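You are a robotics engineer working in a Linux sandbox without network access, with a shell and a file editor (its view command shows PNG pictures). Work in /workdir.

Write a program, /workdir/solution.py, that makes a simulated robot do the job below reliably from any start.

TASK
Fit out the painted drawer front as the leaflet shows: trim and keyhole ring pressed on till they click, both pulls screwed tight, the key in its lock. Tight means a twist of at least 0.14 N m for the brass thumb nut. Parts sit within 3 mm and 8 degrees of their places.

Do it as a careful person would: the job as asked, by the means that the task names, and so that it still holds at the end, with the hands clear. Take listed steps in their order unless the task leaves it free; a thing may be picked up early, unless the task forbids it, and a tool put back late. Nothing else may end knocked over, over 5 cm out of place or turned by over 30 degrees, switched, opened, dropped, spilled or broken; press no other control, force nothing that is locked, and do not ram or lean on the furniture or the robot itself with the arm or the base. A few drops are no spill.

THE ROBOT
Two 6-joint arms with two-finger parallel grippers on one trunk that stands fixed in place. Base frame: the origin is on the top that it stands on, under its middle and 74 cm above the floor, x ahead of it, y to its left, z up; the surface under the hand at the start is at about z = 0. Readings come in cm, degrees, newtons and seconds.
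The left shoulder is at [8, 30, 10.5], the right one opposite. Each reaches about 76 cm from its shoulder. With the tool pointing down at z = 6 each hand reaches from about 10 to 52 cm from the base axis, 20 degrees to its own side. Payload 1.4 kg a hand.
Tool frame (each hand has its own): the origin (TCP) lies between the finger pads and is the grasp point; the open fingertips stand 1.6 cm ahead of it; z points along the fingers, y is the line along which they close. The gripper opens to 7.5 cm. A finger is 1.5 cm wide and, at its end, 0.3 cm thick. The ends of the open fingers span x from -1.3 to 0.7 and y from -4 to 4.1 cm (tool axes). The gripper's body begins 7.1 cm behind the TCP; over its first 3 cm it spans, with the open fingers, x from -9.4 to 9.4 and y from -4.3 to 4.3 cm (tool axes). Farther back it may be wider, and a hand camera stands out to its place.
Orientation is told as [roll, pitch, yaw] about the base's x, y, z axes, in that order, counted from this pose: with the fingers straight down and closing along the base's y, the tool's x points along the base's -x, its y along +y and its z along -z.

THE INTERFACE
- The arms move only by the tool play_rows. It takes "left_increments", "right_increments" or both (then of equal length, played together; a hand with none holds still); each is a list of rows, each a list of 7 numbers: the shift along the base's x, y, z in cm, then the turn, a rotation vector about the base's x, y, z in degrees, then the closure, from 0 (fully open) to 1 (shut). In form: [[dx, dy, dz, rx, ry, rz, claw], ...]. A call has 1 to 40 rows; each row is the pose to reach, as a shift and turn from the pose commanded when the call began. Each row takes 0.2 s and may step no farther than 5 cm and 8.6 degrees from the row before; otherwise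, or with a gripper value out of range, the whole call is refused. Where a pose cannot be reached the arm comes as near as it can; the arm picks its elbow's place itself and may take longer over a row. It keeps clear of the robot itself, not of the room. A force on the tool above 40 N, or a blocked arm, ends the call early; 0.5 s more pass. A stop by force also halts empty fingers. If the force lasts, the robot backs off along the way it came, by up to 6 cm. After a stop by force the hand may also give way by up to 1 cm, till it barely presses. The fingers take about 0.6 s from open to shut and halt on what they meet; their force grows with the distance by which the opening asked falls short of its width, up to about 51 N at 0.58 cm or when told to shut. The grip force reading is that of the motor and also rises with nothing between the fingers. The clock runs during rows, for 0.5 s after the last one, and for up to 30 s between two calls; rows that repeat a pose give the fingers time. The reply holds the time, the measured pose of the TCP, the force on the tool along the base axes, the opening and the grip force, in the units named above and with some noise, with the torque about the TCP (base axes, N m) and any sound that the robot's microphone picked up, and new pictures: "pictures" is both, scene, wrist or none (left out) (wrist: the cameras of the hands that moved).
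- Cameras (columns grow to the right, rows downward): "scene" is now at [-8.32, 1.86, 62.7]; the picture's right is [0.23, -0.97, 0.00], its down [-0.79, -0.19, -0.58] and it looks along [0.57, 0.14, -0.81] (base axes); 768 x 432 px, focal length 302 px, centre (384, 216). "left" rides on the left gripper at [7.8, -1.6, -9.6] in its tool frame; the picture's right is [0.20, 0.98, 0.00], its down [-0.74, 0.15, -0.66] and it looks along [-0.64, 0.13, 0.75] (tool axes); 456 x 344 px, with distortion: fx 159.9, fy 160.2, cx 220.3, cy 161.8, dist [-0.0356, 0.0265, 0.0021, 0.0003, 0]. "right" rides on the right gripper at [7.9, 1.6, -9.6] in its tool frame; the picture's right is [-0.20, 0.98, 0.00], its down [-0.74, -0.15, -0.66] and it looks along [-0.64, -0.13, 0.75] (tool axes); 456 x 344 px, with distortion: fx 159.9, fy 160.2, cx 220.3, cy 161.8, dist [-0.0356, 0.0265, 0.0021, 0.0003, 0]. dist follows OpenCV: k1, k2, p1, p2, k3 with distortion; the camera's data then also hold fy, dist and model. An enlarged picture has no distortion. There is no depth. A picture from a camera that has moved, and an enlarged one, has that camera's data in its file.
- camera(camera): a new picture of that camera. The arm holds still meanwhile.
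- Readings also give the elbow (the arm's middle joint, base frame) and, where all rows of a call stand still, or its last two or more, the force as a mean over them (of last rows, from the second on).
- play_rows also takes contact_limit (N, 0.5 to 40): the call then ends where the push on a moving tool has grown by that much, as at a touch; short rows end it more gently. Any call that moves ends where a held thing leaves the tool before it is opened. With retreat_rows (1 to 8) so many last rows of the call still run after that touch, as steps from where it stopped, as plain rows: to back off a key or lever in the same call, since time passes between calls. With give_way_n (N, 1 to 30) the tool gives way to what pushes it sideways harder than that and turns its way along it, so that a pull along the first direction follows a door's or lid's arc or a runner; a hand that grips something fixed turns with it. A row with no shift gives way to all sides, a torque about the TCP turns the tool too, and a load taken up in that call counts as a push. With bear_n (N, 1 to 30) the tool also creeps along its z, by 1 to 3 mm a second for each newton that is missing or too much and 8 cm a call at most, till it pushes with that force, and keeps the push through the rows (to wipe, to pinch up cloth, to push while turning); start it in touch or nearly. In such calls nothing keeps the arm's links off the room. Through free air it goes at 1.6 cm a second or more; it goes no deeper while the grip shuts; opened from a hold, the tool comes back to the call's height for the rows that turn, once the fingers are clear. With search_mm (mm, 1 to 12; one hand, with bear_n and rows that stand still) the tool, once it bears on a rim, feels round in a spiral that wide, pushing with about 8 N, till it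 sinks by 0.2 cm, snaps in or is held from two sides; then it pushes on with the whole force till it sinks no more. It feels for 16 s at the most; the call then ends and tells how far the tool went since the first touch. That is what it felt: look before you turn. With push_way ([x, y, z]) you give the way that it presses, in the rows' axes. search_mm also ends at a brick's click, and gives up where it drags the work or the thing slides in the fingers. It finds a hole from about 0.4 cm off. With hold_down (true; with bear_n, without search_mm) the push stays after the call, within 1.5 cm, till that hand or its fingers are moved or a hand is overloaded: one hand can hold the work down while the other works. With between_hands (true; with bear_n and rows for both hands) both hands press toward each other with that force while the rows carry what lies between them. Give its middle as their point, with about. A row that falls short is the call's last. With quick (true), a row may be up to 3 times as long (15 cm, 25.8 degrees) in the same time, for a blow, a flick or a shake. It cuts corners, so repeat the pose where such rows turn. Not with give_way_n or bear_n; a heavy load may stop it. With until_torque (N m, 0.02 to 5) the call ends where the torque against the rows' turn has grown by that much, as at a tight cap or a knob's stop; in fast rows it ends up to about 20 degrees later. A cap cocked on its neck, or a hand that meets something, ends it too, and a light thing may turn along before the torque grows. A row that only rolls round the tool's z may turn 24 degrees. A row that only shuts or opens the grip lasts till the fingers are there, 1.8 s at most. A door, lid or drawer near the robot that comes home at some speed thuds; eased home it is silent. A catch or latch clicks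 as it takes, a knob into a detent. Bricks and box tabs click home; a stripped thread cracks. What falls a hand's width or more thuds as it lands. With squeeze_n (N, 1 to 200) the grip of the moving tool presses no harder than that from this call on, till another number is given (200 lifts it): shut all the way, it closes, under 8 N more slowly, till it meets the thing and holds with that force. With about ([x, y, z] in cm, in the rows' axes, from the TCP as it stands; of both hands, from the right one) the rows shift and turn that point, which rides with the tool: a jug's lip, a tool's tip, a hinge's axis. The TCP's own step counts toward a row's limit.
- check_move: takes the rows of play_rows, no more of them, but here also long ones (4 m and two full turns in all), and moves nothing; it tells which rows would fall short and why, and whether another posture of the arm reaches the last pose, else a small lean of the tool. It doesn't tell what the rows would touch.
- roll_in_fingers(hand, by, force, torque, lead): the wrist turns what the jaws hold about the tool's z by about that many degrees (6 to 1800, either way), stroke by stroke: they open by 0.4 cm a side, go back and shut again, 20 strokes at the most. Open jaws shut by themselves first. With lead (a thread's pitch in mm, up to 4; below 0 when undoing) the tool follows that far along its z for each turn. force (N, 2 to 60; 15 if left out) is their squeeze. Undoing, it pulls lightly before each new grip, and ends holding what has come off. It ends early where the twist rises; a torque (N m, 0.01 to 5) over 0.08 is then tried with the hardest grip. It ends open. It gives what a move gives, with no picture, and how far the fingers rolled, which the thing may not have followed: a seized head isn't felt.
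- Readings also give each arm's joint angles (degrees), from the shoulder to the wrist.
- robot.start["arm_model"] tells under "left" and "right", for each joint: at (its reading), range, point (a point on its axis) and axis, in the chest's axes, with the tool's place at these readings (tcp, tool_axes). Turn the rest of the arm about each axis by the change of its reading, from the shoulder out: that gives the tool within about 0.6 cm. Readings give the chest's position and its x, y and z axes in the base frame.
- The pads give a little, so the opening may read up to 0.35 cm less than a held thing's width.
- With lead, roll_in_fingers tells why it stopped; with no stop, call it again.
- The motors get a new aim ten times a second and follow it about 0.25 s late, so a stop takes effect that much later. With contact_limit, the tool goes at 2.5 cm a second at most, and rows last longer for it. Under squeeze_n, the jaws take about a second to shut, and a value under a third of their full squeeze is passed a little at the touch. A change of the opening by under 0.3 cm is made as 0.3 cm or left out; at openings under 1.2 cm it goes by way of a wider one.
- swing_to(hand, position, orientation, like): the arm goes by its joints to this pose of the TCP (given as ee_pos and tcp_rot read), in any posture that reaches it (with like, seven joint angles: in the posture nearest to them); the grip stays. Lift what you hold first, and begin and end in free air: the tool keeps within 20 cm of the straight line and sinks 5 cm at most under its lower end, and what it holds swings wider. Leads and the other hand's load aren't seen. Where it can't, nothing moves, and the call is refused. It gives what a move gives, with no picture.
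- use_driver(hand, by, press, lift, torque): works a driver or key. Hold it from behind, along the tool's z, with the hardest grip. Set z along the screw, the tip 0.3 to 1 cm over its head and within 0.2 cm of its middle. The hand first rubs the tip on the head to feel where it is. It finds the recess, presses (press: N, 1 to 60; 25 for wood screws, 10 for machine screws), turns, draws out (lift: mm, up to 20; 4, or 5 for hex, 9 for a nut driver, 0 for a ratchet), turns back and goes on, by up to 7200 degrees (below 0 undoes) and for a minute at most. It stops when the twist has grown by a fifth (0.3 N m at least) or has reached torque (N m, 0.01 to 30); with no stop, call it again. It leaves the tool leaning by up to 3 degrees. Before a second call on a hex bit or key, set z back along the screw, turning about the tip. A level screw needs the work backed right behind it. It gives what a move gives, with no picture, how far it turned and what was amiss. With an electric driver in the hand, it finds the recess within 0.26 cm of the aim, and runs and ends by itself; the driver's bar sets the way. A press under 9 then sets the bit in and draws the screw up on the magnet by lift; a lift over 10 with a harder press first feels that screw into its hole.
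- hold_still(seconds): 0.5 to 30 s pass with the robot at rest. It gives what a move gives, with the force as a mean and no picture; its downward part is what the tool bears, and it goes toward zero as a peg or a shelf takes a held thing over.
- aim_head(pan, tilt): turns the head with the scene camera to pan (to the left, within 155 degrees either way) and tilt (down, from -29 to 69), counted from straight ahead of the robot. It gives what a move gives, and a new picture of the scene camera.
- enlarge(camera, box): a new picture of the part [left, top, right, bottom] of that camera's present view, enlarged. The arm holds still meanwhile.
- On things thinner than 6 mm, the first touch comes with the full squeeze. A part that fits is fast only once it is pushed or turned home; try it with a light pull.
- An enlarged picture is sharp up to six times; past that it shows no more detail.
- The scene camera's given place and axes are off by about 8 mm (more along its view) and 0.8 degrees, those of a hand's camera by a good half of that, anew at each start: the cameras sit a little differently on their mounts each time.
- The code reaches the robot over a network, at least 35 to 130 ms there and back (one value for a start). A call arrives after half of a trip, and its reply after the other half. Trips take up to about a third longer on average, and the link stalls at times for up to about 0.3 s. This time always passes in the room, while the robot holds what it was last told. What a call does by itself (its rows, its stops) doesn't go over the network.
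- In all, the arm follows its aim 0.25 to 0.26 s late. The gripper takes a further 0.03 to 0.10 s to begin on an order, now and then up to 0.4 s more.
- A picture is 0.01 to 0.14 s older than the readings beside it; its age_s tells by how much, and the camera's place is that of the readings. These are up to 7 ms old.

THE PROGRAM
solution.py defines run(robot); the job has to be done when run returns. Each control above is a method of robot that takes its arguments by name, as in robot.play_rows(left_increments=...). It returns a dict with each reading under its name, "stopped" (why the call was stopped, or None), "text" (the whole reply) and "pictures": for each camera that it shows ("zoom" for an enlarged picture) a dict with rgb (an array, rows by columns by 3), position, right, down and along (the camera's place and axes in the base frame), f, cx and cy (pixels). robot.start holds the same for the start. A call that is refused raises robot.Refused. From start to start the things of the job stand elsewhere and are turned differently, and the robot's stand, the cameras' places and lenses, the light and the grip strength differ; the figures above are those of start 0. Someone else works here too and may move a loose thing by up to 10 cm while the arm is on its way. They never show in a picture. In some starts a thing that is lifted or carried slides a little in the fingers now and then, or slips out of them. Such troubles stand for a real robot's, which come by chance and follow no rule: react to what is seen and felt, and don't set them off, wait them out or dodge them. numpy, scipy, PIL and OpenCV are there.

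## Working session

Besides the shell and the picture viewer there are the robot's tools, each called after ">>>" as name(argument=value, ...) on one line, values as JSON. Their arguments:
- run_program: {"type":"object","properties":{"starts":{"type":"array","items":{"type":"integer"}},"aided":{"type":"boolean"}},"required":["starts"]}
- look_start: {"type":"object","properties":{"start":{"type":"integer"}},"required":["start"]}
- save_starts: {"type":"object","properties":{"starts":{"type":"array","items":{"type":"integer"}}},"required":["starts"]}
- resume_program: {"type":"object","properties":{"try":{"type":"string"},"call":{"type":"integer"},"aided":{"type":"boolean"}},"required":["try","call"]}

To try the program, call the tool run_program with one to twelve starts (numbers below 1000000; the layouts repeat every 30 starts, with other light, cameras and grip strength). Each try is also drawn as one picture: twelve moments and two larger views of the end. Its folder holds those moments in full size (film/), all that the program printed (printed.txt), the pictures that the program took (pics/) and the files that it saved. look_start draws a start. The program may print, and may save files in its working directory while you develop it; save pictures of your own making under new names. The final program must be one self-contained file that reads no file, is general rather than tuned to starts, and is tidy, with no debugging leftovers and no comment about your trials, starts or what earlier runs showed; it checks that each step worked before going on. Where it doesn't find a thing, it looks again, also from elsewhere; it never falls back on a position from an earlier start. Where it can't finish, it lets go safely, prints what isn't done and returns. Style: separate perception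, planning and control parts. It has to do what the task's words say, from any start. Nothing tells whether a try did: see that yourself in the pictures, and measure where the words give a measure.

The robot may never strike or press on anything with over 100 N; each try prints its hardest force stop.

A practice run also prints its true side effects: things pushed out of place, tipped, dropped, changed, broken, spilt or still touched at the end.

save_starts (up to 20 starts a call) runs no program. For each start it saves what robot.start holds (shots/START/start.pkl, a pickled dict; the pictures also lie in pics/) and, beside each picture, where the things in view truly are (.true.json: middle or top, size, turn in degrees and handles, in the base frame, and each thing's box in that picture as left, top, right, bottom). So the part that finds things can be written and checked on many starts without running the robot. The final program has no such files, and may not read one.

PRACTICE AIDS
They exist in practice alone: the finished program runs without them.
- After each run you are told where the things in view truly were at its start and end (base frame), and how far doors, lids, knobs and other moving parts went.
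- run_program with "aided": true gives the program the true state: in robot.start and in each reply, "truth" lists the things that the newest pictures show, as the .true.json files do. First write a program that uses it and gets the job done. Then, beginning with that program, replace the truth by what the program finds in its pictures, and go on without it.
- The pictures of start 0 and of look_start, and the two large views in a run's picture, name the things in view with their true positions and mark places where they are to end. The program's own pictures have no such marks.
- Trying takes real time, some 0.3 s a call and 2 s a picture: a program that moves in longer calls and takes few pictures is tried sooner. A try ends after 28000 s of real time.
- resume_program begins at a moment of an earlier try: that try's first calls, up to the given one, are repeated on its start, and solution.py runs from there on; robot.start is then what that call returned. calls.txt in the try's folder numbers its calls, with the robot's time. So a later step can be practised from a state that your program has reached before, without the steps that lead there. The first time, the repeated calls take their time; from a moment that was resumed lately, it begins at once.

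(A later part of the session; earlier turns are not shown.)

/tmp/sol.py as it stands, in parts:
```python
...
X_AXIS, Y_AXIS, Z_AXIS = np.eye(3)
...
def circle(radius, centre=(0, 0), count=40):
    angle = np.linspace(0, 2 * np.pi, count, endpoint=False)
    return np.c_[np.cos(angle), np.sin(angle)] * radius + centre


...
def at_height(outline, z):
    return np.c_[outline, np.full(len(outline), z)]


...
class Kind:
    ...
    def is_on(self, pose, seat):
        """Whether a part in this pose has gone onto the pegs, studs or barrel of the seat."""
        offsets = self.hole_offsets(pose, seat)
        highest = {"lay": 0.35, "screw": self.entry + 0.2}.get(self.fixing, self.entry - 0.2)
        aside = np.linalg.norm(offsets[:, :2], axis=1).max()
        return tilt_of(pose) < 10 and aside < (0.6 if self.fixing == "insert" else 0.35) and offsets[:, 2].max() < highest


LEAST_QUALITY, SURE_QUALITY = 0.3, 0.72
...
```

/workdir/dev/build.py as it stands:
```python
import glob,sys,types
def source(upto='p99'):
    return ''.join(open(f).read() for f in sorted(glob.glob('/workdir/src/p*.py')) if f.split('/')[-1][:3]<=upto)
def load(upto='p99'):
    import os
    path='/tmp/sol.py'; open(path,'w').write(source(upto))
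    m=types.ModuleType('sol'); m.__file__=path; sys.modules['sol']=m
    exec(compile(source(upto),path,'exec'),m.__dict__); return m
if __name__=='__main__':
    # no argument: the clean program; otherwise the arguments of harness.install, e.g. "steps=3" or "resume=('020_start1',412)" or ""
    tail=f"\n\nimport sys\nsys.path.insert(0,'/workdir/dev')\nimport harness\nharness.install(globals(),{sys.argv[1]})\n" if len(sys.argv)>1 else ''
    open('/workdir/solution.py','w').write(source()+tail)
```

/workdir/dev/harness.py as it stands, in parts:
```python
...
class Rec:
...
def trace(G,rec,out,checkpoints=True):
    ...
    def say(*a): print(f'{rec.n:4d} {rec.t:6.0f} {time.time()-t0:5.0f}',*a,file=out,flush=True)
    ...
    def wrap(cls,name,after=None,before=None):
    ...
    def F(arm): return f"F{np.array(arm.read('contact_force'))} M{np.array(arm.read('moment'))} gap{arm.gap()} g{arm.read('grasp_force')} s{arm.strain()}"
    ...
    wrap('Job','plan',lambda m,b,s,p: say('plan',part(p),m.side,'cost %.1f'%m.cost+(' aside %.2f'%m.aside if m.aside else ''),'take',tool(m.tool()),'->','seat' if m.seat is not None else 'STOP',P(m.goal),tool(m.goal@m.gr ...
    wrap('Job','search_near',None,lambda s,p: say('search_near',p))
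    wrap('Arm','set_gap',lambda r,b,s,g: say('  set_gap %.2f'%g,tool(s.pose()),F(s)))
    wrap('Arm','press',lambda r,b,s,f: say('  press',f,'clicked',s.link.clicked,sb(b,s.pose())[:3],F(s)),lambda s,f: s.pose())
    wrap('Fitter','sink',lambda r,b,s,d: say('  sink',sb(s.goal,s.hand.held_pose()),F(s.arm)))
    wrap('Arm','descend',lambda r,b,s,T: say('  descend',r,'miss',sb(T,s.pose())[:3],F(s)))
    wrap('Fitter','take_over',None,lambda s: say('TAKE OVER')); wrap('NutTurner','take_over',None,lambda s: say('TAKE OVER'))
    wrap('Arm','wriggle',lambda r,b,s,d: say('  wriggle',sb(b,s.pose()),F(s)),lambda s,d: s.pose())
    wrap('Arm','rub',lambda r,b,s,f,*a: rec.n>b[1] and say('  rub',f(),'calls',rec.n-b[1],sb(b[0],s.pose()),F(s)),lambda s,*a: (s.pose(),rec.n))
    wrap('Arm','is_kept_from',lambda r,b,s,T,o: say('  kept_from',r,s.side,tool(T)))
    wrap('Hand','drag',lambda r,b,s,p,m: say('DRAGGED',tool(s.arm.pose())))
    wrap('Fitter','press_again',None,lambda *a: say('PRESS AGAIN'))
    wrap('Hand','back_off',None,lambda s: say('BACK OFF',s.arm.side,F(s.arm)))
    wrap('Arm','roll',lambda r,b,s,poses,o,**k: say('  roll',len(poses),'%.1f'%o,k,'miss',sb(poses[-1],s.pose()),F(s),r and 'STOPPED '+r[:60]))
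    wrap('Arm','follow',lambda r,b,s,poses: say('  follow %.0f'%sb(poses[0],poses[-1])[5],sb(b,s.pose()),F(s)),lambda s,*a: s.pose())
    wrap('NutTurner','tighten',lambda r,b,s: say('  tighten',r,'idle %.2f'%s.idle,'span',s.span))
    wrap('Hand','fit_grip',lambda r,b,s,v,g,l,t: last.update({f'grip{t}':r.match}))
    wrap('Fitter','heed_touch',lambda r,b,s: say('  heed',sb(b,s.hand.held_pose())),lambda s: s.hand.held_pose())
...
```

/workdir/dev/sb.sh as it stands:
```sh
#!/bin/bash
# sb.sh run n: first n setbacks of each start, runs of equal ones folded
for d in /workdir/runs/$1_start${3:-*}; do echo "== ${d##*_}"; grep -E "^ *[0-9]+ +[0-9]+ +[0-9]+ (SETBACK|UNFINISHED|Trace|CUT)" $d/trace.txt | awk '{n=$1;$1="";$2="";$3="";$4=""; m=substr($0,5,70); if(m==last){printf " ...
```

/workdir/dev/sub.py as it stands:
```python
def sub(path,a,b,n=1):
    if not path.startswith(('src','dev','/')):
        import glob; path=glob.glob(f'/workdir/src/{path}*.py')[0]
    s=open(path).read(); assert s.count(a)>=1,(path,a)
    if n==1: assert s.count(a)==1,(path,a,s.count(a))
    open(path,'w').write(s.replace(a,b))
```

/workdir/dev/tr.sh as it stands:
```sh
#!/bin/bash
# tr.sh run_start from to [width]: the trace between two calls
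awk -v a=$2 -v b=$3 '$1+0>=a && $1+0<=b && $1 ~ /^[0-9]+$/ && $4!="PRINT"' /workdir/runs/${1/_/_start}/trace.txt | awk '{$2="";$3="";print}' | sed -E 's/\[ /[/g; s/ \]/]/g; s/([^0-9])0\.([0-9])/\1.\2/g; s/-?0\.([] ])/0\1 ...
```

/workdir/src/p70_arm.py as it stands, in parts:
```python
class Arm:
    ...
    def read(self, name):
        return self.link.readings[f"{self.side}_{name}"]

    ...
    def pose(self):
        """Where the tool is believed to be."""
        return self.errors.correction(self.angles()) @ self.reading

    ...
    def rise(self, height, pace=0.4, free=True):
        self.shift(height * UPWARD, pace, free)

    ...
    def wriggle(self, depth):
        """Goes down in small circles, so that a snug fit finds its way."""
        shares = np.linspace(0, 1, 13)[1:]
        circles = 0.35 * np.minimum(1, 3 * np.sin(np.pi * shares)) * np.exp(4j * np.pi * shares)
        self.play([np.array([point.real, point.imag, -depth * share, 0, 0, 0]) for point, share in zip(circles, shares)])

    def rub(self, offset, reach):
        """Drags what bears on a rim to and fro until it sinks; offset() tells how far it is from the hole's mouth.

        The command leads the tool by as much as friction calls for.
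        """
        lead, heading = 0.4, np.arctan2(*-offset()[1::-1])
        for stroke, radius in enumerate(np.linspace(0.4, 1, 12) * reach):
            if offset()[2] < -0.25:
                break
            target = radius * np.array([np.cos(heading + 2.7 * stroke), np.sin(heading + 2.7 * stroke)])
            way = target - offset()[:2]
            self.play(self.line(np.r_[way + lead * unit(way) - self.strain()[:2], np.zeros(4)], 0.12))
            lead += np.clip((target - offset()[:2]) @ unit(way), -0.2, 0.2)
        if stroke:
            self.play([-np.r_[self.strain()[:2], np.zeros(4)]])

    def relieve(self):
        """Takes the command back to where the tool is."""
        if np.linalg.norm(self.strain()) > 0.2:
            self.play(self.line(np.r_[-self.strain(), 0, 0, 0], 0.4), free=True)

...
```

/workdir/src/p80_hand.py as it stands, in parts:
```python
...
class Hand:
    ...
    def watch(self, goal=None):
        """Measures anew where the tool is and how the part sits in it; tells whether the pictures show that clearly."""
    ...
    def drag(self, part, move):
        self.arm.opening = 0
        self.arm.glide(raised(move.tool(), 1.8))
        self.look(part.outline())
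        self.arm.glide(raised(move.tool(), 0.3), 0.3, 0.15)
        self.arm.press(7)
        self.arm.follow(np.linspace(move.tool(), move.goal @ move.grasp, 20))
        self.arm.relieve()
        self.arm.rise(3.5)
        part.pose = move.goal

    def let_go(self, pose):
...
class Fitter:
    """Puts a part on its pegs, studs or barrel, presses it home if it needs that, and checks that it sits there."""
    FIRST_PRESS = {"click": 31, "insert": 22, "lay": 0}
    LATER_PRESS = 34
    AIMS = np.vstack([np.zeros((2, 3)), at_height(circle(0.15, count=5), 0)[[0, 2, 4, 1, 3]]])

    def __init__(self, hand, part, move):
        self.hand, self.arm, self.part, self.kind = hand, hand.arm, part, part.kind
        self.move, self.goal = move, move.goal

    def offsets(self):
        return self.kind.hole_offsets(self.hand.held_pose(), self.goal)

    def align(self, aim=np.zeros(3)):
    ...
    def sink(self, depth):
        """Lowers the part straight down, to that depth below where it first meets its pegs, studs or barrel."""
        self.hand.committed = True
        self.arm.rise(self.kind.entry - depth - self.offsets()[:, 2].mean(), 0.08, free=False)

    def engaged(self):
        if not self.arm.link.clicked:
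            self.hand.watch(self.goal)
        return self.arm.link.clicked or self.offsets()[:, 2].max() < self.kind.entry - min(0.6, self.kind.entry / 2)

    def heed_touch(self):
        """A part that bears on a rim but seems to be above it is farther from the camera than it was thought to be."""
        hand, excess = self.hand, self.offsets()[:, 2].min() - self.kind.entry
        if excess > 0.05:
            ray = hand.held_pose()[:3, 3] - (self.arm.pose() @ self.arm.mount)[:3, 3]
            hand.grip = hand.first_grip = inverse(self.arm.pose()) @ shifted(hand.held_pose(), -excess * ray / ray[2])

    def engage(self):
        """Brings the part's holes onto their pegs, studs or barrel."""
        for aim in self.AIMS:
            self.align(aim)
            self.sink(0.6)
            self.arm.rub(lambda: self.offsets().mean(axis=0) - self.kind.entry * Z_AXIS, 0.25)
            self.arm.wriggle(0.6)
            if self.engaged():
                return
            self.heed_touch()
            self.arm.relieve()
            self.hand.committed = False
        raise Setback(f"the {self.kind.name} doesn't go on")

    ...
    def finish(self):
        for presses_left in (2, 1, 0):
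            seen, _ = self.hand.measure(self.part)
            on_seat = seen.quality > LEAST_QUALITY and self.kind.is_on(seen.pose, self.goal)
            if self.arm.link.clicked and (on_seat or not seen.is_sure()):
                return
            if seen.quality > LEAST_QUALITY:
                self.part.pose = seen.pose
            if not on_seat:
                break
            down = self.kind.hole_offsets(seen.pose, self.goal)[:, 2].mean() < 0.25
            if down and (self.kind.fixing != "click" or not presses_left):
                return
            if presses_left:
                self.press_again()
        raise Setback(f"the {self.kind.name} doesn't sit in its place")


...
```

```bash
cd /workdir && python3 - <<'EOF'
import sys; sys.path.insert(0,'dev')
from sub import sub
s=open('src/p70_arm.py').read()
a=s.index('    def rub(self, offset, reach):'); b=s.index('    def relieve(self):')
open('src/p70_arm.py','w').write(s[:a]+s[b:])
sub('p80','''            self.sink(0.6)
            self.arm.rub(lambda: self.offsets().mean(axis=0) - self.kind.entry * Z_AXIS, 0.25)
            self.arm.wriggle(0.6)
            if self.engaged():
                return
            self.heed_touch()
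            self.arm.relieve()
            self.hand.committed = False
''','''            self.sink(0.6)
            self.arm.wriggle(0.6)
            if self.engaged():
                return
            self.heed_touch()
            self.lift_off()
''')
sub('p80','''    def engaged(self):
        if not self.arm.link.clicked:
            self.hand.watch(self.goal)
        return self.arm.link.clicked or self.offsets()[:, 2].max() < self.kind.entry - min(0.6, self.kind.entry / 2)
''','''    def lift_off(self):
        self.arm.relieve()
        self.hand.committed = False
        self.arm.rise(max(self.kind.entry + 0.8 - self.offsets()[:, 2].min(), 0))

    def engaged(self):
        if self.arm.link.clicked:
            return True
        self.hand.watch(self.goal)
        aside, height = np.linalg.norm(self.offsets()[:, :2], axis=1).max(), self.offsets()[:, 2].max()
        return aside < 0.55 and height < self.kind.entry - min(0.4, self.kind.entry / 2)
''')
sub('p80','''    AIMS = np.vstack([np.zeros((2, 3)), at_height(circle(0.15, count=5), 0)[[0, 2, 4, 1, 3]]])
''','''    AIMS = [aim for radius in (0.09, -0.17) for aim in np.vstack([np.zeros((2, 3)), at_height(circle(radius, count=4), 0)])]
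''')
sub('p80','''            arm.relieve()
            hand.committed = False
            arm.rise(1.5)
''','''            self.lift_off()
''')
sub('p80','''            on_seat = seen.quality > LEAST_QUALITY and self.kind.is_on(seen.pose, self.goal)''','''            on_seat = seen.quality > 0.45 and self.kind.is_on(seen.pose, self.goal)''')
sub('dev/harness.py','''    wrap('Arm','rub',lambda r,b,s,f,*a: rec.n>b[1] and say('  rub',f(),'calls',rec.n-b[1],sb(b[0],s.pose()),F(s)),lambda s,*a: (s.pose(),rec.n))
''','')
EOF
grep -n "def engage" -B32 -A14 src/p80_hand.py | sed -n '14,62p'
```

```text
219-    def align(self, aim=np.zeros(3)):
220-        """Holds the part's holes just above their pegs, studs or barrel, or that far aside."""
221-        for tolerance in (0.07, 0.07, 0.08, 0.09, 0.1, 0.12, 0.14, 0.2):
222-            self.arm.alight(self.hand.tool_for(shifted(self.goal, aim), self.kind.entry + 0.35))
223-            clear = self.hand.watch(self.goal) or tolerance > 0.1
224-            if clear and not self.hand.blind_looks and np.linalg.norm((self.offsets() - aim)[:, :2], axis=1).max() < tolerance:
225-                return
226-        raise Setback(f"the {self.kind.name} can't be lined up with its place")
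227-
228-    def sink(self, depth):
229-        """Lowers the part straight down, to that depth below where it first meets its pegs, studs or barrel."""
230-        self.hand.committed = True
231-        self.arm.rise(self.kind.entry - depth - self.offsets()[:, 2].mean(), 0.08, free=False)
232-
233-    def lift_off(self):
234-        self.arm.relieve()
235-        self.hand.committed = False
236-        self.arm.rise(max(self.kind.entry + 0.8 - self.offsets()[:, 2].min(), 0))
237-
238:    def engaged(self):
239-        if self.arm.link.clicked:
240-            return True
241-        self.hand.watch(self.goal)
242-        aside, height = np.linalg.norm(self.offsets()[:, :2], axis=1).max(), self.offsets()[:, 2].max()
243-        return aside < 0.55 and height < self.kind.entry - min(0.4, self.kind.entry / 2)
244-
245-    def heed_touch(self):
246-        """A part that bears on a rim but seems to be above it is farther from the camera than it was thought to be."""
247-        hand, excess = self.hand, self.offsets()[:, 2].min() - self.kind.entry
248-        if excess > 0.05:
249-            ray = hand.held_pose()[:3, 3] - (self.arm.pose() @ self.arm.mount)[:3, 3]
250-            hand.grip = hand.first_grip = inverse(self.arm.pose()) @ shifted(hand.held_pose(), -excess * ray / ray[2])
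251-
252:    def engage(self):
253-        """Brings the part's holes onto their pegs, studs or barrel."""
254-        for aim in self.AIMS:
255-            self.align(aim)
256-            self.sink(0.6)
257-            self.arm.wriggle(0.6)
258-            if self.engaged():
259-                return
260-            self.heed_touch()
261-            self.lift_off()
262-        raise Setback(f"the {self.kind.name} doesn't go on")
263-
264-    def put_on(self):
265-        hand, arm, kind = self.hand, self.arm, self.kind
266-        hand.hover(hand.tool_for(self.goal), kind.entry + 2)
```

```bash
cd /workdir && python3 - <<'EOF'
import sys; sys.path.insert(0,'dev')
from sub import sub
sub('p80','min(0.4, self.kind.entry / 2)','min(0.6, self.kind.entry / 2)')
EOF
python3 dev/build.py "wall=6000" && python3 -c "import solution" && rm -rf src_025 && cp -r src src_025 && du -sh runs; df -h /workdir | tail -1
```

```text
6.9G	runs
/dev/vda        252G  8.8G   73G  11% /
```

>>> run_program(starts=[0,2,5,6,11,12,15,16,17,18], aided=true)

```text
start 0: the program ran to its end; ended at 1226 s after 1034 calls; force stops 0; side effects: none; picture: runs/025_start0/film.png
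truly, at the start (base frame, cm): brass back plate middle [22.0, 36.5, 2.9], turned -90.0 degrees; brass bail pull middle [28.1, 35.5, 2.2], turned -90.0 degrees; brass back plate middle [22.0, -32.5, 2.9], turned -90.0 degrees; brass bail pull middle [28.1, -31.5, 2.2], turned -90.0 degrees; drawer key middle [49.5, -36.5, 4.3], turned -90.0 degrees; long moulding middle [43.8, 2.0, 2.1], turned -90.0 degrees; short moulding middle [40.0, 31.0, 2.1], turned -90.0 degrees; left carved leaf middle [35.6, 39.8, 2.0], turned 154.0 degrees; corner rosette middle [42.9, 25.6, 2.1], turned 111.0 degrees; corner rosette middle [49.3, 33.5, 2.1], turned -90.0 degrees; brass thumb nut middle [44.5, 35.5, 2.6], turned 90.0 degrees; brass thumb nut middle [27.9, 46.6, 1.1], turned 173.0 degrees; long moulding middle [48.6, 2.0, 2.1], turned -90.0 degrees; short moulding middle [14.6, -20.5, 0.7], turned -170.0 degrees; right carved leaf middle [38.1, -38.1, 2.0], turned -33.0 degrees; corner rosette middle [44.0, -24.0, 2.1], turned 53.0 degrees
truly, at the end (base frame, cm): brass back plate middle [30.7, 15.4, 4.1], turned -90.0 degrees; brass bail pull middle [28.6, 15.4, 4.2], turned -90.0 degrees; brass back plate middle [30.7, -11.6, 4.1], turned -90.0 degrees; brass bail pull middle [28.7, -11.7, 4.2], turned -90.0 degrees; drawer key middle [29.7, 2.0, 5.1], turned -90.0 degrees; long moulding middle [36.2, 1.9, 4.1], turned -90.0 degrees; short moulding middle [29.1, 24.0, 4.1], turned -90.0 degrees; left carved leaf middle [29.7, 6.4, 4.1], turned -90.0 degrees; corner rosette middle [36.2, 24.0, 4.1], turned 135.0 degrees; corner rosette middle [22.0, 24.0, 4.1], turned -90.0 degrees; brass thumb nut middle [30.7, 12.2, 5.7], turned 151.0 degrees; brass thumb nut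 middle [30.7, 18.6, 5.7], turned -138.0 degrees; long moulding middle [22.0, 1.9, 4.1], turned -90.0 degrees; short moulding middle [29.2, -20.2, 4.1], turned 90.0 degrees; right carved leaf middle [29.7, -2.5, 4.1], turned -90.0 degrees; corner rosette middle [36.3, -20.2, 4.1], turned 45.0 degrees
The drawer front is fitted out.
setbacks 0 t 1226 calls 1034 cpu 128 rss 297

start 2: the program ran to its end; ended at 2604 s after 3099 calls; force stops 0; side effects: none; picture: runs/025_start2/film.png
truly, at the start (base frame, cm): brass back plate middle [17.0, 41.5, 2.9], turned -90.0 degrees; brass bail pull middle [23.1, 40.5, 2.2], turned -90.0 degrees; brass back plate middle [17.0, -27.5, 2.9], turned -90.0 degrees; brass bail pull middle [23.1, -26.5, 2.2], turned -90.0 degrees; drawer key middle [44.5, -31.5, 4.3], turned -90.0 degrees; long moulding middle [38.8, 7.0, 2.1], turned -90.0 degrees; short moulding middle [35.0, 36.0, 2.1], turned -90.0 degrees; left carved leaf middle [32.3, 45.5, 2.0], turned -90.0 degrees; corner rosette middle [43.5, 32.0, 2.1], turned -90.0 degrees; corner rosette middle [44.3, 38.5, 2.1], turned -90.0 degrees; brass thumb nut middle [38.8, 51.6, 1.1], turned 3.0 degrees; brass thumb nut middle [37.8, 32.5, 2.6], turned -104.0 degrees; long moulding middle [43.6, 7.0, 2.1], turned -90.0 degrees; short moulding middle [35.0, -22.0, 2.1], turned -90.0 degrees; right carved leaf middle [32.2, -33.2, 2.0], turned -52.0 degrees; corner rosette middle [46.0, -19.4, 2.1], turned -6.0 degrees
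truly, at the end (base frame, cm): brass back plate middle [17.0, 41.5, 2.9], turned -90.0 degrees; brass bail pull middle [23.1, 40.5, 2.2], turned -90.0 degrees; brass back plate middle [17.0, -27.5, 2.9], turned -90.0 degrees; brass bail pull middle [23.1, -26.5, 2.2], turned -90.0 degrees; drawer key middle [44.5, -31.5, 4.3], turned -90.0 degrees; long moulding middle [17.2, 7.9, 4.8], turned -89.0 degrees; short moulding middle [35.0, 36.0, 2.1], turned -90.0 degrees; left carved leaf middle [32.4, 45.5, 2.0], turned -90.0 degrees; corner rosette middle [43.5, 32.0, 2.1], turned -90.0 degrees; corner rosette middle [44.3, 38.5, 2.1], turned -90.0 degrees; brass thumb nut middle [38.8, 51.6, 1.1], turned 3.0 degrees; brass thumb nut middle [37.8, 32.5, 2.6], turned -104.0 degrees; long moulding middle [31.4, 7.0, 4.1], turned -90.0 degrees; short moulding middle [35.0, -22.0, 2.1], turned -90.0 degrees; right carved leaf middle [32.2, -33.2, 2.0], turned -52.0 degrees; corner rosette middle [46.0, -19.4, 2.1], turned -6.0 degrees
Stopped, as a long moulding couldn't be fitted. Not fitted: 1 x long moulding, 2 x short moulding, 4 x rosette, 1 x left leaf, 1 x right leaf, 1 x keyhole ring, 2 x back plate, 2 x bail, 4 x thumb nut, 1 x key.
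setbacks 14 t 2604 calls 3099 cpu 291 rss 222

start 5: the program ran to its end; ended at 1311 s after 1121 calls; force stops 0; side effects: none; picture: runs/025_start5/film.png
truly, at the start (base frame, cm): brass back plate middle [22.0, 16.5, 2.9], turned -90.0 degrees; brass bail pull middle [28.1, 15.5, 2.2], turned -90.0 degrees; brass back plate middle [22.0, -52.5, 2.9], turned -90.0 degrees; brass bail pull middle [28.1, -51.5, 2.2], turned -90.0 degrees; drawer key middle [49.5, -56.5, 4.3], turned -90.0 degrees; long moulding middle [43.8, -18.0, 2.1], turned -90.0 degrees; short moulding middle [40.0, 11.0, 2.1], turned -90.0 degrees; left carved leaf middle [37.3, 20.5, 2.0], turned -90.0 degrees; corner rosette middle [48.5, 7.0, 2.1], turned -90.0 degrees; corner rosette middle [49.3, 13.5, 2.1], turned -90.0 degrees; brass thumb nut middle [54.1, 26.6, 1.1], turned -164.0 degrees; brass thumb nut middle [29.8, 25.4, 1.2], turned 51.0 degrees; long moulding middle [48.6, -18.0, 2.1], turned -90.0 degrees; short moulding middle [15.4, -54.7, 1.4], turned 146.0 degrees; right carved leaf middle [37.8, -58.4, 2.0], turned 29.0 degrees; corner rosette middle [48.5, -43.0, 2.1], turned -90.0 degrees
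truly, at the end (base frame, cm): brass back plate middle [30.8, -4.5, 4.1], turned -90.0 degrees; brass bail pull middle [28.7, -4.5, 4.2], turned -90.0 degrees; brass back plate middle [30.7, -31.6, 4.1], turned -90.0 degrees; brass bail pull middle [28.6, -31.6, 4.2], turned -90.0 degrees; drawer key middle [29.5, -18.0, 5.1], turned 90.0 degrees; long moulding middle [22.1, -18.0, 4.1], turned -90.0 degrees; short moulding middle [29.2, 4.1, 4.1], turned -90.0 degrees; left carved leaf middle [29.7, -13.6, 4.1], turned -90.0 degrees; corner rosette middle [36.3, 4.1, 4.1], turned 90.0 degrees; corner rosette middle [22.1, 4.1, 4.1], turned -90.0 degrees; brass thumb nut middle [30.8, -7.7, 5.7], turned 120.0 degrees; brass thumb nut middle [30.8, -1.3, 5.7], turned 44.0 degrees; long moulding middle [36.3, -18.0, 4.1], turned -90.0 degrees; short moulding middle [29.1, -40.1, 4.1], turned -90.0 degrees; right carved leaf middle [29.7, -22.5, 4.1], turned -91.0 degrees; corner rosette middle [36.2, -40.1, 4.1], turned -135.0 degrees
The drawer front is fitted out.
setbacks 0 t 1311 calls 1121 cpu 171 rss 218

start 6: the program ran to its end; ended at 1567 s after 1536 calls; force stops 0; side effects: none; picture: runs/025_start6/film.png
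truly, at the start (base frame, cm): brass back plate middle [22.0, 56.5, 2.9], turned -90.0 degrees; brass bail pull middle [28.1, 55.5, 2.2], turned -90.0 degrees; brass back plate middle [22.0, -12.5, 2.9], turned -90.0 degrees; brass bail pull middle [28.1, -11.5, 2.2], turned -90.0 degrees; drawer key middle [49.5, -16.5, 4.3], turned -90.0 degrees; long moulding middle [43.8, 22.0, 2.1], turned -90.0 degrees; short moulding middle [40.0, 51.0, 2.1], turned -90.0 degrees; left carved leaf middle [37.3, 60.5, 2.0], turned -90.0 degrees; corner rosette middle [48.5, 47.0, 2.1], turned -90.0 degrees; corner rosette middle [49.3, 53.5, 2.1], turned -90.0 degrees; brass thumb nut middle [49.1, 65.2, 1.2], turned 153.0 degrees; brass thumb nut middle [41.1, 46.7, 2.6], turned 164.0 degrees; long moulding middle [48.6, 22.0, 2.1], turned -90.0 degrees; short moulding middle [40.0, -7.0, 2.1], turned -90.0 degrees; right carved leaf middle [37.3, -16.5, 2.0], turned -90.0 degrees; corner rosette middle [43.8, -2.4, 2.1], turned -42.0 degrees
truly, at the end (base frame, cm): brass back plate middle [30.8, 35.4, 4.1], turned -90.0 degrees; brass bail pull middle [28.7, 35.4, 4.2], turned -90.0 degrees; brass back plate middle [30.8, 8.5, 4.1], turned -90.0 degrees; brass bail pull middle [28.6, 8.5, 4.2], turned -91.0 degrees; drawer key middle [49.6, -16.4, 4.3], turned -88.0 degrees; long moulding middle [36.3, 21.9, 4.1], turned -90.0 degrees; short moulding middle [29.2, 44.0, 4.1], turned -90.0 degrees; left carved leaf middle [29.7, 26.4, 4.0], turned -88.0 degrees; corner rosette middle [36.3, 44.0, 4.1], turned -135.0 degrees; corner rosette middle [22.1, 44.0, 4.1], turned 0.0 degrees; brass thumb nut middle [30.8, 32.2, 5.7], turned 180.0 degrees; brass thumb nut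 middle [30.8, 38.6, 5.7], turned -81.0 degrees; long moulding middle [22.1, 21.9, 4.1], turned -90.0 degrees; short moulding middle [29.2, -0.2, 4.1], turned -90.0 degrees; right carved leaf middle [29.7, 17.5, 4.1], turned -90.0 degrees; corner rosette middle [22.1, -0.2, 4.1], turned -180.0 degrees
Stopped, as no key is to be found. Not fitted: 1 x key.
setbacks 7 t 1567 calls 1536 cpu 185 rss 247

start 11: the program ran to its end; ended at 1692 s after 1873 calls; force stops 0; side effects: none; picture: runs/025_start11/film.png
truly, at the start (base frame, cm): brass back plate middle [22.0, 51.5, 2.9], turned -90.0 degrees; brass bail pull middle [28.1, 50.5, 2.2], turned -90.0 degrees; brass back plate middle [22.0, -17.5, 2.9], turned -90.0 degrees; brass bail pull middle [28.1, -16.5, 2.2], turned -90.0 degrees; drawer key middle [49.5, -21.5, 4.3], turned -90.0 degrees; long moulding middle [43.8, 17.0, 2.1], turned -90.0 degrees; short moulding middle [40.0, 46.0, 2.1], turned -90.0 degrees; left carved leaf middle [37.3, 55.5, 2.0], turned -90.0 degrees; corner rosette middle [56.1, 42.8, 0.7], turned 139.0 degrees; corner rosette middle [49.3, 48.5, 2.1], turned -90.0 degrees; brass thumb nut middle [56.8, 60.1, 0.9], turned -91.0 degrees; brass thumb nut middle [44.3, 60.3, 1.2], turned -10.0 degrees; long moulding middle [48.6, 17.0, 2.1], turned -90.0 degrees; short moulding middle [38.9, -11.8, 2.1], turned 67.0 degrees; right carved leaf middle [36.8, -22.9, 2.0], turned 153.0 degrees; corner rosette middle [48.0, -6.6, 2.1], turned 125.0 degrees
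truly, at the end (base frame, cm): brass back plate middle [22.0, 51.5, 2.9], turned -90.0 degrees; brass bail pull middle [28.1, 50.5, 2.2], turned -90.0 degrees; brass back plate middle [22.0, -17.5, 2.9], turned -90.0 degrees; brass bail pull middle [28.1, -16.5, 2.2], turned -90.0 degrees; drawer key middle [49.5, -21.5, 4.3], turned -90.0 degrees; long moulding middle [36.4, 17.0, 4.1], turned -90.0 degrees; short moulding middle [40.0, 46.0, 2.1], turned -90.0 degrees; left carved leaf middle [37.4, 55.6, 2.0], turned -90.0 degrees; corner rosette middle [56.1, 42.8, 0.7], turned 139.0 degrees; corner rosette middle [49.3, 48.5, 2.1], turned -90.0 degrees; brass thumb nut middle [56.8, 60.1, 0.9], turned -91.0 degrees; brass thumb nut middle [44.3, 60.3, 1.2], turned -10.0 degrees; long moulding middle [16.9, 16.2, 0.8], turned -90.0 degrees; short moulding middle [38.9, -11.8, 2.1], turned 67.0 degrees; right carved leaf middle [36.8, -22.9, 2.0], turned 153.0 degrees; corner rosette middle [48.0, -6.6, 2.1], turned 125.0 degrees
Stopped, as no long moulding is to be found. Not fitted: 1 x long moulding, 2 x short moulding, 4 x rosette, 1 x left leaf, 1 x right leaf, 1 x keyhole ring, 2 x back plate, 2 x bail, 4 x thumb nut, 1 x key.
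setbacks 10 t 1692 calls 1873 cpu 168 rss 245

start 12: the program ran to its end; ended at 548 s after 540 calls; force stops 0; side effects: none; picture: runs/025_start12/film.png
truly, at the start (base frame, cm): brass back plate middle [22.0, 36.5, 2.9], turned -90.0 degrees; brass bail pull middle [28.1, 35.5, 2.2], turned -90.0 degrees; brass back plate middle [22.0, -32.5, 2.9], turned -90.0 degrees; brass bail pull middle [28.1, -31.5, 2.2], turned -90.0 degrees; drawer key middle [49.5, -36.5, 4.3], turned -90.0 degrees; long moulding middle [43.8, 2.0, 2.1], turned -90.0 degrees; short moulding middle [40.0, 31.0, 2.1], turned -90.0 degrees; left carved leaf middle [37.3, 40.5, 2.0], turned -90.0 degrees; corner rosette middle [48.5, 27.0, 2.1], turned -90.0 degrees; corner rosette middle [49.3, 33.5, 2.1], turned -90.0 degrees; brass thumb nut middle [31.0, 49.4, 1.0], turned -166.0 degrees; brass thumb nut middle [44.5, 41.0, 2.6], turned 90.0 degrees; long moulding middle [48.6, 2.0, 2.1], turned -90.0 degrees; short moulding middle [17.0, -27.4, 0.7], turned 177.0 degrees; right carved leaf middle [37.3, -36.5, 2.0], turned -90.0 degrees; corner rosette middle [44.1, -25.7, 2.1], turned 102.0 degrees
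truly, at the end (base frame, cm): brass back plate middle [22.0, 36.5, 2.9], turned -90.0 degrees; brass bail pull middle [28.1, 35.5, 2.2], turned -90.0 degrees; brass back plate middle [22.0, -32.5, 2.9], turned -90.0 degrees; brass bail pull middle [28.1, -31.5, 2.2], turned -90.0 degrees; drawer key middle [49.5, -36.5, 4.3], turned -90.0 degrees; long moulding middle [22.1, 2.0, 4.1], turned -90.0 degrees; short moulding middle [29.2, 24.1, 4.1], turned -90.0 degrees; left carved leaf middle [37.3, 40.5, 2.0], turned -90.0 degrees; corner rosette middle [48.5, 27.0, 2.1], turned -90.0 degrees; corner rosette middle [49.3, 33.5, 2.1], turned -90.0 degrees; brass thumb nut middle [31.0, 49.4, 1.0], turned -166.0 degrees; brass thumb nut middle [44.5, 41.0, 2.6], turned 90.0 degrees; long moulding middle [36.3, 2.0, 4.1], turned -90.0 degrees; short moulding middle [17.0, -27.4, 0.7], turned 177.0 degrees; right carved leaf middle [37.3, -36.5, 2.0], turned -90.0 degrees; corner rosette middle [44.1, -25.7, 2.1], turned 102.0 degrees
Stopped, as no short moulding is to be found. Not fitted: 1 x short moulding, 4 x rosette, 1 x left leaf, 1 x right leaf, 1 x keyhole ring, 2 x back plate, 2 x bail, 4 x thumb nut, 1 x key.
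setbacks 7 t 548 calls 540 cpu 117 rss 242

start 15: the program ran to its end; ended at 1258 s after 1006 calls; force stops 0; side effects: none; picture: runs/025_start15/film.png
truly, at the start (base frame, cm): brass back plate middle [22.0, 36.5, 2.9], turned -90.0 degrees; brass bail pull middle [28.1, 35.5, 2.2], turned -90.0 degrees; brass back plate middle [22.0, -32.5, 2.9], turned -90.0 degrees; brass bail pull middle [28.1, -31.5, 2.2], turned -90.0 degrees; drawer key middle [49.5, -36.5, 4.3], turned -90.0 degrees; long moulding middle [43.8, 2.0, 2.1], turned -90.0 degrees; short moulding middle [40.0, 31.0, 2.1], turned -90.0 degrees; left carved leaf middle [37.3, 40.5, 2.0], turned -90.0 degrees; corner rosette middle [49.5, 44.9, 1.6], turned -109.0 degrees; corner rosette middle [42.3, 25.8, 2.1], turned 154.0 degrees; brass thumb nut middle [44.5, 35.5, 2.6], turned 90.0 degrees; brass thumb nut middle [48.5, 28.2, 2.6], turned 27.0 degrees; long moulding middle [48.6, 2.0, 2.1], turned -90.0 degrees; short moulding middle [14.7, -14.6, 0.7], turned 177.0 degrees; right carved leaf middle [35.4, -37.0, 2.0], turned -170.0 degrees; corner rosette middle [48.5, -23.0, 2.1], turned -90.0 degrees
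truly, at the end (base frame, cm): brass back plate middle [30.8, 15.4, 4.1], turned -90.0 degrees; brass bail pull middle [28.6, 15.4, 4.2], turned -90.0 degrees; brass back plate middle [30.8, -11.6, 4.1], turned -90.0 degrees; brass bail pull middle [28.6, -11.5, 4.2], turned -90.0 degrees; drawer key middle [29.6, 1.8, 5.1], turned -90.0 degrees; long moulding middle [22.0, 1.9, 4.1], turned -90.0 degrees; short moulding middle [29.1, 24.0, 4.1], turned -90.0 degrees; left carved leaf middle [29.7, 6.4, 4.1], turned -90.0 degrees; corner rosette middle [22.0, 24.0, 4.1], turned -135.0 degrees; corner rosette middle [36.2, 24.0, 4.1], turned 180.0 degrees; brass thumb nut middle [30.7, 18.6, 5.7], turned -121.0 degrees; brass thumb nut middle [30.7, 12.2, 5.7], turned -146.0 degrees; long moulding middle [36.2, 1.9, 4.1], turned -90.0 degrees; short moulding middle [29.1, -20.2, 4.1], turned 90.0 degrees; right carved leaf middle [29.7, -2.5, 4.1], turned -90.0 degrees; corner rosette middle [36.2, -20.2, 4.1], turned -90.0 degrees
The drawer front is fitted out.
setbacks 0 t 1258 calls 1006 cpu 172 rss 217

start 16: the program ran to its end; ended at 1641 s after 1429 calls; force stops 0; side effects: none; picture: runs/025_start16/film.png
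truly, at the start (base frame, cm): brass back plate middle [22.0, 46.5, 2.9], turned -90.0 degrees; brass bail pull middle [28.1, 45.5, 2.2], turned -90.0 degrees; brass back plate middle [22.0, -22.5, 2.9], turned -90.0 degrees; brass bail pull middle [28.1, -21.5, 2.2], turned -90.0 degrees; drawer key middle [49.5, -26.5, 4.3], turned -90.0 degrees; long moulding middle [43.8, 12.0, 2.1], turned -90.0 degrees; short moulding middle [40.0, 41.0, 2.1], turned -90.0 degrees; left carved leaf middle [36.7, 48.5, 2.0], turned -131.0 degrees; corner rosette middle [44.6, 36.1, 2.1], turned -70.0 degrees; corner rosette middle [52.4, 54.2, 1.6], turned 95.0 degrees; brass thumb nut middle [44.5, 45.5, 2.6], turned 90.0 degrees; brass thumb nut middle [28.3, 57.5, 0.9], turned -134.0 degrees; long moulding middle [48.6, 12.0, 2.1], turned -90.0 degrees; short moulding middle [40.0, -17.0, 2.1], turned -90.0 degrees; right carved leaf middle [37.3, -26.5, 2.0], turned -90.0 degrees; corner rosette middle [50.1, -31.0, 1.6], turned 56.0 degrees
truly, at the end (base frame, cm): brass back plate middle [30.7, 25.4, 4.1], turned -90.0 degrees; brass bail pull middle [28.6, 25.4, 4.2], turned -90.0 degrees; brass back plate middle [30.6, -1.6, 4.1], turned -90.0 degrees; brass bail pull middle [28.6, -1.6, 4.2], turned -90.0 degrees; drawer key middle [29.5, 11.8, 5.1], turned -90.0 degrees; long moulding middle [22.0, 11.9, 4.1], turned -90.0 degrees; short moulding middle [29.1, 34.0, 4.1], turned -90.0 degrees; left carved leaf middle [29.7, 16.4, 4.1], turned -90.0 degrees; corner rosette middle [36.2, 34.0, 4.1], turned -45.0 degrees; corner rosette middle [22.0, 34.0, 4.1], turned -135.0 degrees; brass thumb nut middle [30.7, 1.6, 5.7], turned 113.0 degrees; brass thumb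 nut middle [30.7, 22.2, 5.7], turned -81.0 degrees; long moulding middle [36.2, 11.9, 4.1], turned -90.0 degrees; short moulding middle [29.1, -10.2, 4.1], turned -90.0 degrees; right carved leaf middle [29.7, 7.5, 4.1], turned -90.0 degrees; corner rosette middle [22.0, -10.2, 4.1], turned -176.0 degrees
The drawer front is fitted out.
setbacks 2 t 1641 calls 1429 cpu 191 rss 297

start 17: the program ran to its end; ended at 1668 s after 1267 calls; force stops 0; side effects: none; picture: runs/025_start17/film.png
truly, at the start (base frame, cm): brass back plate middle [22.0, 56.5, 2.9], turned -90.0 degrees; brass bail pull middle [28.1, 55.5, 2.2], turned -90.0 degrees; brass back plate middle [22.0, -12.5, 2.9], turned -90.0 degrees; brass bail pull middle [28.1, -11.5, 2.2], turned -90.0 degrees; drawer key middle [49.5, -16.5, 4.3], turned -90.0 degrees; long moulding middle [43.8, 22.0, 2.1], turned -90.0 degrees; short moulding middle [40.0, 51.0, 2.1], turned -90.0 degrees; left carved leaf middle [37.3, 60.5, 2.0], turned -90.0 degrees; corner rosette middle [50.6, 48.3, 2.1], turned 171.0 degrees; corner rosette middle [50.9, 54.0, 2.1], turned -75.0 degrees; brass thumb nut middle [51.7, 66.5, 1.1], turned -180.0 degrees; brass thumb nut middle [40.4, 55.3, 2.6], turned 68.0 degrees; long moulding middle [49.5, 23.9, 2.1], turned 96.0 degrees; short moulding middle [12.5, -8.1, 0.7], turned 94.0 degrees; right carved leaf middle [37.3, -16.5, 2.0], turned -90.0 degrees; corner rosette middle [48.5, -3.0, 2.1], turned -90.0 degrees
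truly, at the end (base frame, cm): brass back plate middle [30.7, 35.4, 4.1], turned -90.0 degrees; brass bail pull middle [28.6, 35.4, 4.2], turned -89.0 degrees; brass back plate middle [30.8, 8.4, 4.1], turned -90.0 degrees; brass bail pull middle [28.5, 8.5, 4.2], turned -90.0 degrees; drawer key middle [29.6, 22.1, 5.1], turned -90.0 degrees; long moulding middle [36.2, 22.0, 4.1], turned -90.0 degrees; short moulding middle [29.1, 44.1, 4.1], turned -90.0 degrees; left carved leaf middle [29.7, 26.4, 4.1], turned -90.0 degrees; corner rosette middle [36.2, 44.1, 4.1], turned -135.0 degrees; corner rosette middle [22.0, 44.1, 4.1], turned 45.0 degrees; brass thumb nut middle [30.7, 5.3, 5.7], turned 35.0 degrees; brass thumb nut middle [30.7, 38.7, 5.7], turned 172.0 degrees; long moulding middle [22.0, 22.0, 4.1], turned 90.0 degrees; short moulding middle [29.1, -0.1, 4.1], turned 90.0 degrees; right carved leaf middle [29.7, 17.5, 4.1], turned -90.0 degrees; corner rosette middle [36.2, -0.1, 4.1], turned -180.0 degrees
The drawer front is fitted out.
setbacks 3 t 1668 calls 1267 cpu 293 rss 297

start 18: the program ran to its end; ended at 1307 s after 1141 calls; force stops 0; side effects: none; picture: runs/025_start18/film.png
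truly, at the start (base frame, cm): brass back plate middle [17.0, 46.5, 2.9], turned -90.0 degrees; brass bail pull middle [23.1, 45.5, 2.2], turned -90.0 degrees; brass back plate middle [17.0, -22.5, 2.9], turned -90.0 degrees; brass bail pull middle [23.1, -21.5, 2.2], turned -90.0 degrees; drawer key middle [44.5, -26.5, 4.3], turned -90.0 degrees; long moulding middle [38.8, 12.0, 2.1], turned -90.0 degrees; short moulding middle [35.0, 41.0, 2.1], turned -90.0 degrees; left carved leaf middle [32.3, 50.5, 2.0], turned -90.0 degrees; corner rosette middle [40.6, 37.1, 2.1], turned -1.0 degrees; corner rosette middle [44.3, 43.5, 2.1], turned -90.0 degrees; brass thumb nut middle [45.5, 38.8, 2.6], turned -142.0 degrees; brass thumb nut middle [23.3, 57.0, 0.9], turned 28.0 degrees; long moulding middle [43.6, 12.0, 2.1], turned -90.0 degrees; short moulding middle [35.0, -17.0, 2.1], turned -90.0 degrees; right carved leaf middle [32.3, -26.5, 2.0], turned -90.0 degrees; corner rosette middle [43.5, -13.0, 2.1], turned -90.0 degrees
truly, at the end (base frame, cm): brass back plate middle [25.8, 25.4, 4.1], turned -90.0 degrees; brass bail pull middle [23.7, 25.4, 4.2], turned -89.0 degrees; brass back plate middle [25.7, -1.6, 4.1], turned -90.0 degrees; brass bail pull middle [23.7, -1.6, 4.2], turned -90.0 degrees; drawer key middle [24.5, 11.8, 5.1], turned 90.0 degrees; long moulding middle [17.0, 11.9, 4.1], turned -90.0 degrees; short moulding middle [24.1, 34.0, 4.1], turned -90.0 degrees; left carved leaf middle [24.7, 16.4, 4.1], turned -90.0 degrees; corner rosette middle [17.0, 34.0, 4.1], turned -90.0 degrees; corner rosette middle [31.2, 34.0, 4.1], turned -45.0 degrees; brass thumb nut middle [25.7, 28.6, 5.7], turned 2.0 degrees; brass thumb nut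 middle [25.7, -4.8, 5.7], turned 77.0 degrees; long moulding middle [31.2, 11.9, 4.1], turned -90.0 degrees; short moulding middle [24.1, -10.2, 4.1], turned -90.0 degrees; right carved leaf middle [24.7, 7.5, 4.1], turned -90.0 degrees; corner rosette middle [31.2, -10.2, 4.1], turned -90.0 degrees
The drawer front is fitted out.
setbacks 0 t 1307 calls 1141 cpu 162 rss 233
```

```bash
cd /workdir; dev/sb.sh 025 6 | cut -c1-150
```

```text
== start0
== start11
stopped in row 6 (left hand): the held thing left the tool; the comman @88
the long moulding doesn't go on @299,536,756,991,1254,1461
stopped in row 5 (left hand): the held thing left the tool; the comman @1548
the long moulding isn't where it was seen @1569,1677
== start12
stopped in row 5 (left hand): the held thing left the tool; the comman @103
the short moulding can't be taken where it lies @140,161,182,203,224,245
== start15
== start16
the short moulding isn't where it was seen @231
the thumb nut isn't where it was seen @1070
== start17
the fingers have missed the thumb nut @734
stopped in row 3 (right hand): the held thing left the tool; the comma @778
stopped in row 6 (left hand): the held thing left the tool; the comman @1030
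== start18
== start2
the long moulding doesn't go on @301,521,727,927,1142,1362,1597,1812,2036,2245,2471,2713
stopped in row 5 (left hand): the held thing left the tool; the comman @2857
the long moulding doesn't go on @3089
== start5
== start6
the fingers have missed the thumb nut @1047,1064
the key isn't where it was seen @1173,1286,1327,1414,1527
```

```bash
cd /workdir && grep -n "=====" runs/025_start2/trace.txt | head -3; n=$(grep "=====" runs/025_start2/trace.txt | sed -n 2p | awk '{print $1}'); dev/tr.sh 025_2 $n $((n+75)) 175
```

```text
53:  28     26    51 ===== long moulding cpu 11 rss 211
76:  69     64   132 ===== long moulding cpu 13 rss 211
69 measure loc[.07 -.05 -.07 .02 -.21 .02] m.94 -> long moulding [7.11 0 .03] y180 t2 q.98 d [.01 0 .03 .05 -1.79 -.03]
69 ===== long moulding cpu 13 rss 211
69 plan long moulding [14.61 -.39 -1.96] y-178 t3 q.71 left cost 2.0 take [14.59 -.43 -.26] y-88 l3 -> seat [-7.1 0 0] y180 t0 [-7.1 .05 1.7] y-90 l0 .1s
70 travel left [14.6 -.44 5.19] y-87 l3 miss [.05 -.06 .47] 2s
72 measure loc[.03 -.09 .02 -.11 -.13 -.09] m.91 -> long moulding [14.66 -.95 -1.95] y-180 t3 q.81 d [.06 -.56 .02 -2.35 -2.55 -2.46]
72 plan long moulding [14.66 -.95 -1.69] y-180 t3 q.81 left cost 1.4 take [14.57 -.92 .01] y-90 l3 -> seat [-7.1 0 0] y180 t0 [-7.1 .05 1.7] y-90 l0 .1s
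75 measure loc[.1 .17 -.03 .13 .06 .16] m.86 -> long moulding [14.68 -.98 -1.97] y180 t4 q.85 d [.02 -.03 -.28 -.78 -.73 -.16]
78 descend True miss [-.01 -.1 .07] F[1.3 -1.2 -.3] M[.01 0 -.01] gap2.93 g.0 s[0 0 0]
79 set_gap .00 [14.53 -1.03 -.29] y-90 l4 F[1.1 -.8 0] M[0 .01 .06] gap1.54 g49.9 s[.03 0 .09]
82 watch loc[.06 0 -.01 .09 -.17 -.07] m.89 dH [.01 -.02 -.03 -.23 -.21 .03] m.86/.00/.00
83 travel left [-7.2 .01 4.95] y-90 l1 miss [-.02 .09 .48] 3s
85 watch loc[.08 .03 -.08 .29 .08 .04] m.93 dH [.01 -.02 -.02 -.24 .5 -.08] m.82/.00/.00 err [-.1 .06 3.15 -.44 .56 -.01]
88 watch loc[-.06 0 -.01 .06 -.01 -.07] m.92 dH [-.01 .01 .01 .1 -.08 .02] m.71/.72/.00 err [-.19 -.1 1.28 -.33 .18 .01]
91 watch loc[-.03 -.03 .02 .02 -.03 -.13] m.91 dH [-.01 -.01 .01 -.01 -.01 -.07] m.73/.75/.00 err [-.07 -.09 1. -.31 -.05 -.14]
94 watch loc[-.01 -.01 -.01 -.03 .04 .01] m.91 dH [.01 .01 -.02 .02 .02 .02] m.73/.76/.00 err [-.03 -.02 1.06 -.08 -.06 -.12]
95 sink [.13 -.13 .67 -.15 -.2 -.07] F[-.3 -.1 6.3] M[.01 .03 .03] gap1.54 g50.2 s[-.04 .1 -.6]
96 wriggle [-.03 0 -.04 -.3 -.1 0] F[-.8 -1.4 8.9] M[.09 .02 0] gap1.54 g50.0 s[-.01 .1 -1.16]
98 watch loc[-.01 .03 .04 .04 -.02 -.01] m.91 dH [0 .01 .04 .17 -.09 -.1] m.73/.76/.00 err [-.03 -.07 .7 -.16 -.24 -.13]
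98 heed [0 0 0 0 0 0]
103 watch loc[.08 .02 -.01 .05 -.08 .07] m.91 dH [.01 -.01 -.03 -.09 -.03 0] m.72/.72/.00 err [-.07 .03 1.07 .21 -.14 .12]
106 watch loc[0 -.02 -.01 -.03 -.01 -.02] m.91 dH [-.02 0 0 .02 .01 .01] m.73/.72/.00 err [.02 .02 1.1 .21 -.14 .34]
109 watch loc[-.03 -.01 .02 -.02 .06 -.08] m.91 dH [0 .03 .04 .21 0 -.03] m.75/.76/.00 err [.03 .01 1.11 .15 .21 -.22]
112 watch loc[.01 .02 -.02 .05 -.01 .04] m.91 dH [.01 -.01 -.04 -.18 .01 0] m.74/.73/.00 err [.03 -.07 .98 -.27 .08 .05]
113 sink [.13 -.01 .68 -.3 -.04 .03] F[0 -.8 6.2] M[.02 -.02 .03] gap1.54 g50.0 s[.05 -.06 -.6]
114 wriggle [-.02 .01 -.04 -.61 -.3 .1] F[-1. -.8 9.4] M[.07 .02 -.01] gap1.54 g50.2 s[.07 -.07 -1.16]
116 watch loc[-.02 0 .04 0 -.01 -.03] m.92 dH [-.01 .01 .03 .61 -.07 -.07] m.75/.75/.00 err [-.02 .04 .7 -.23 -.26 .04]
116 heed [0 0 0 0 0 0]
121 watch loc[.04 .02 -.04 .05 -.03 .06] m.92 dH [.01 0 -.01 .04 -.03 .01] m.77/.75/.00 err [.06 -.16 1.29 -.08 -.26 .08]
124 watch loc[-.04 -.01 .01 .02 -.01 -.08] m.92 dH [-.01 -.01 .01 -.06 .04 .02] m.74/.76/.00 err [-.02 .01 1.03 .18 .17 .03]
127 watch loc[-.02 -.01 -.01 0 .02 -.04] m.92 dH [.01 0 -.01 .01 -.03 -.02] m.73/.72/.00 err [.07 .03 .95 .03 .08 0]
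128 sink [.2 -.02 .69 -.28 -.12 .01] F[-1. -1.2 5.6] M[.07 .01 0] gap1.54 g49.8 s[0 .03 -.6]
129 wriggle [-.03 -.01 -.03 -.7 -.1 -.1] F[-.3 -1.3 9.6] M[.07 0 -.01] gap1.54 g50.1 s[.03 .04 -1.17]
131 watch loc[.03 .01 .02 0 -.03 .05] m.91 dH [.01 .02 .02 .7 -.03 -.02] m.74/.74/.00 err [.08 0 .7 -.21 -.16 -.01]
131 heed [0 0 0 0 0 0]
136 watch loc[.03 .03 -.03 .05 -.01 .09] m.91 dH [0 0 -.01 .04 .07 .01] m.74/.74/.00 err [-.14 .06 1.19 .45 .19 .08]
139 watch loc[-.05 -.04 0 -.02 .01 -.17] m.92 dH [-.01 -.01 0 -.07 -.06 -.02] m.75/.75/.00 err [-.11 .08 1. -.08 0 -.11]
142 watch loc[0 0 0 0 -.01 0] m.91 dH [.01 .01 0 .06 .07 .03] m.74/.76/.00 err [-.04 .08 1.03 -.03 .04 -.07]
143 sink [.13 -.01 .65 -.26 -.2 -.09] F[-1.1 -1.2 10.6] M[.13 -.03 .03] gap1.54 g50.2 s[-.02 .08 -.55]
144 wriggle [-.01 0 -.02 -.6 -.1 0] F[-1.1 -1. 9.2] M[.12 -.01 -.01] gap1.54 g49.8 s[-.01 .08 -1.13]
```

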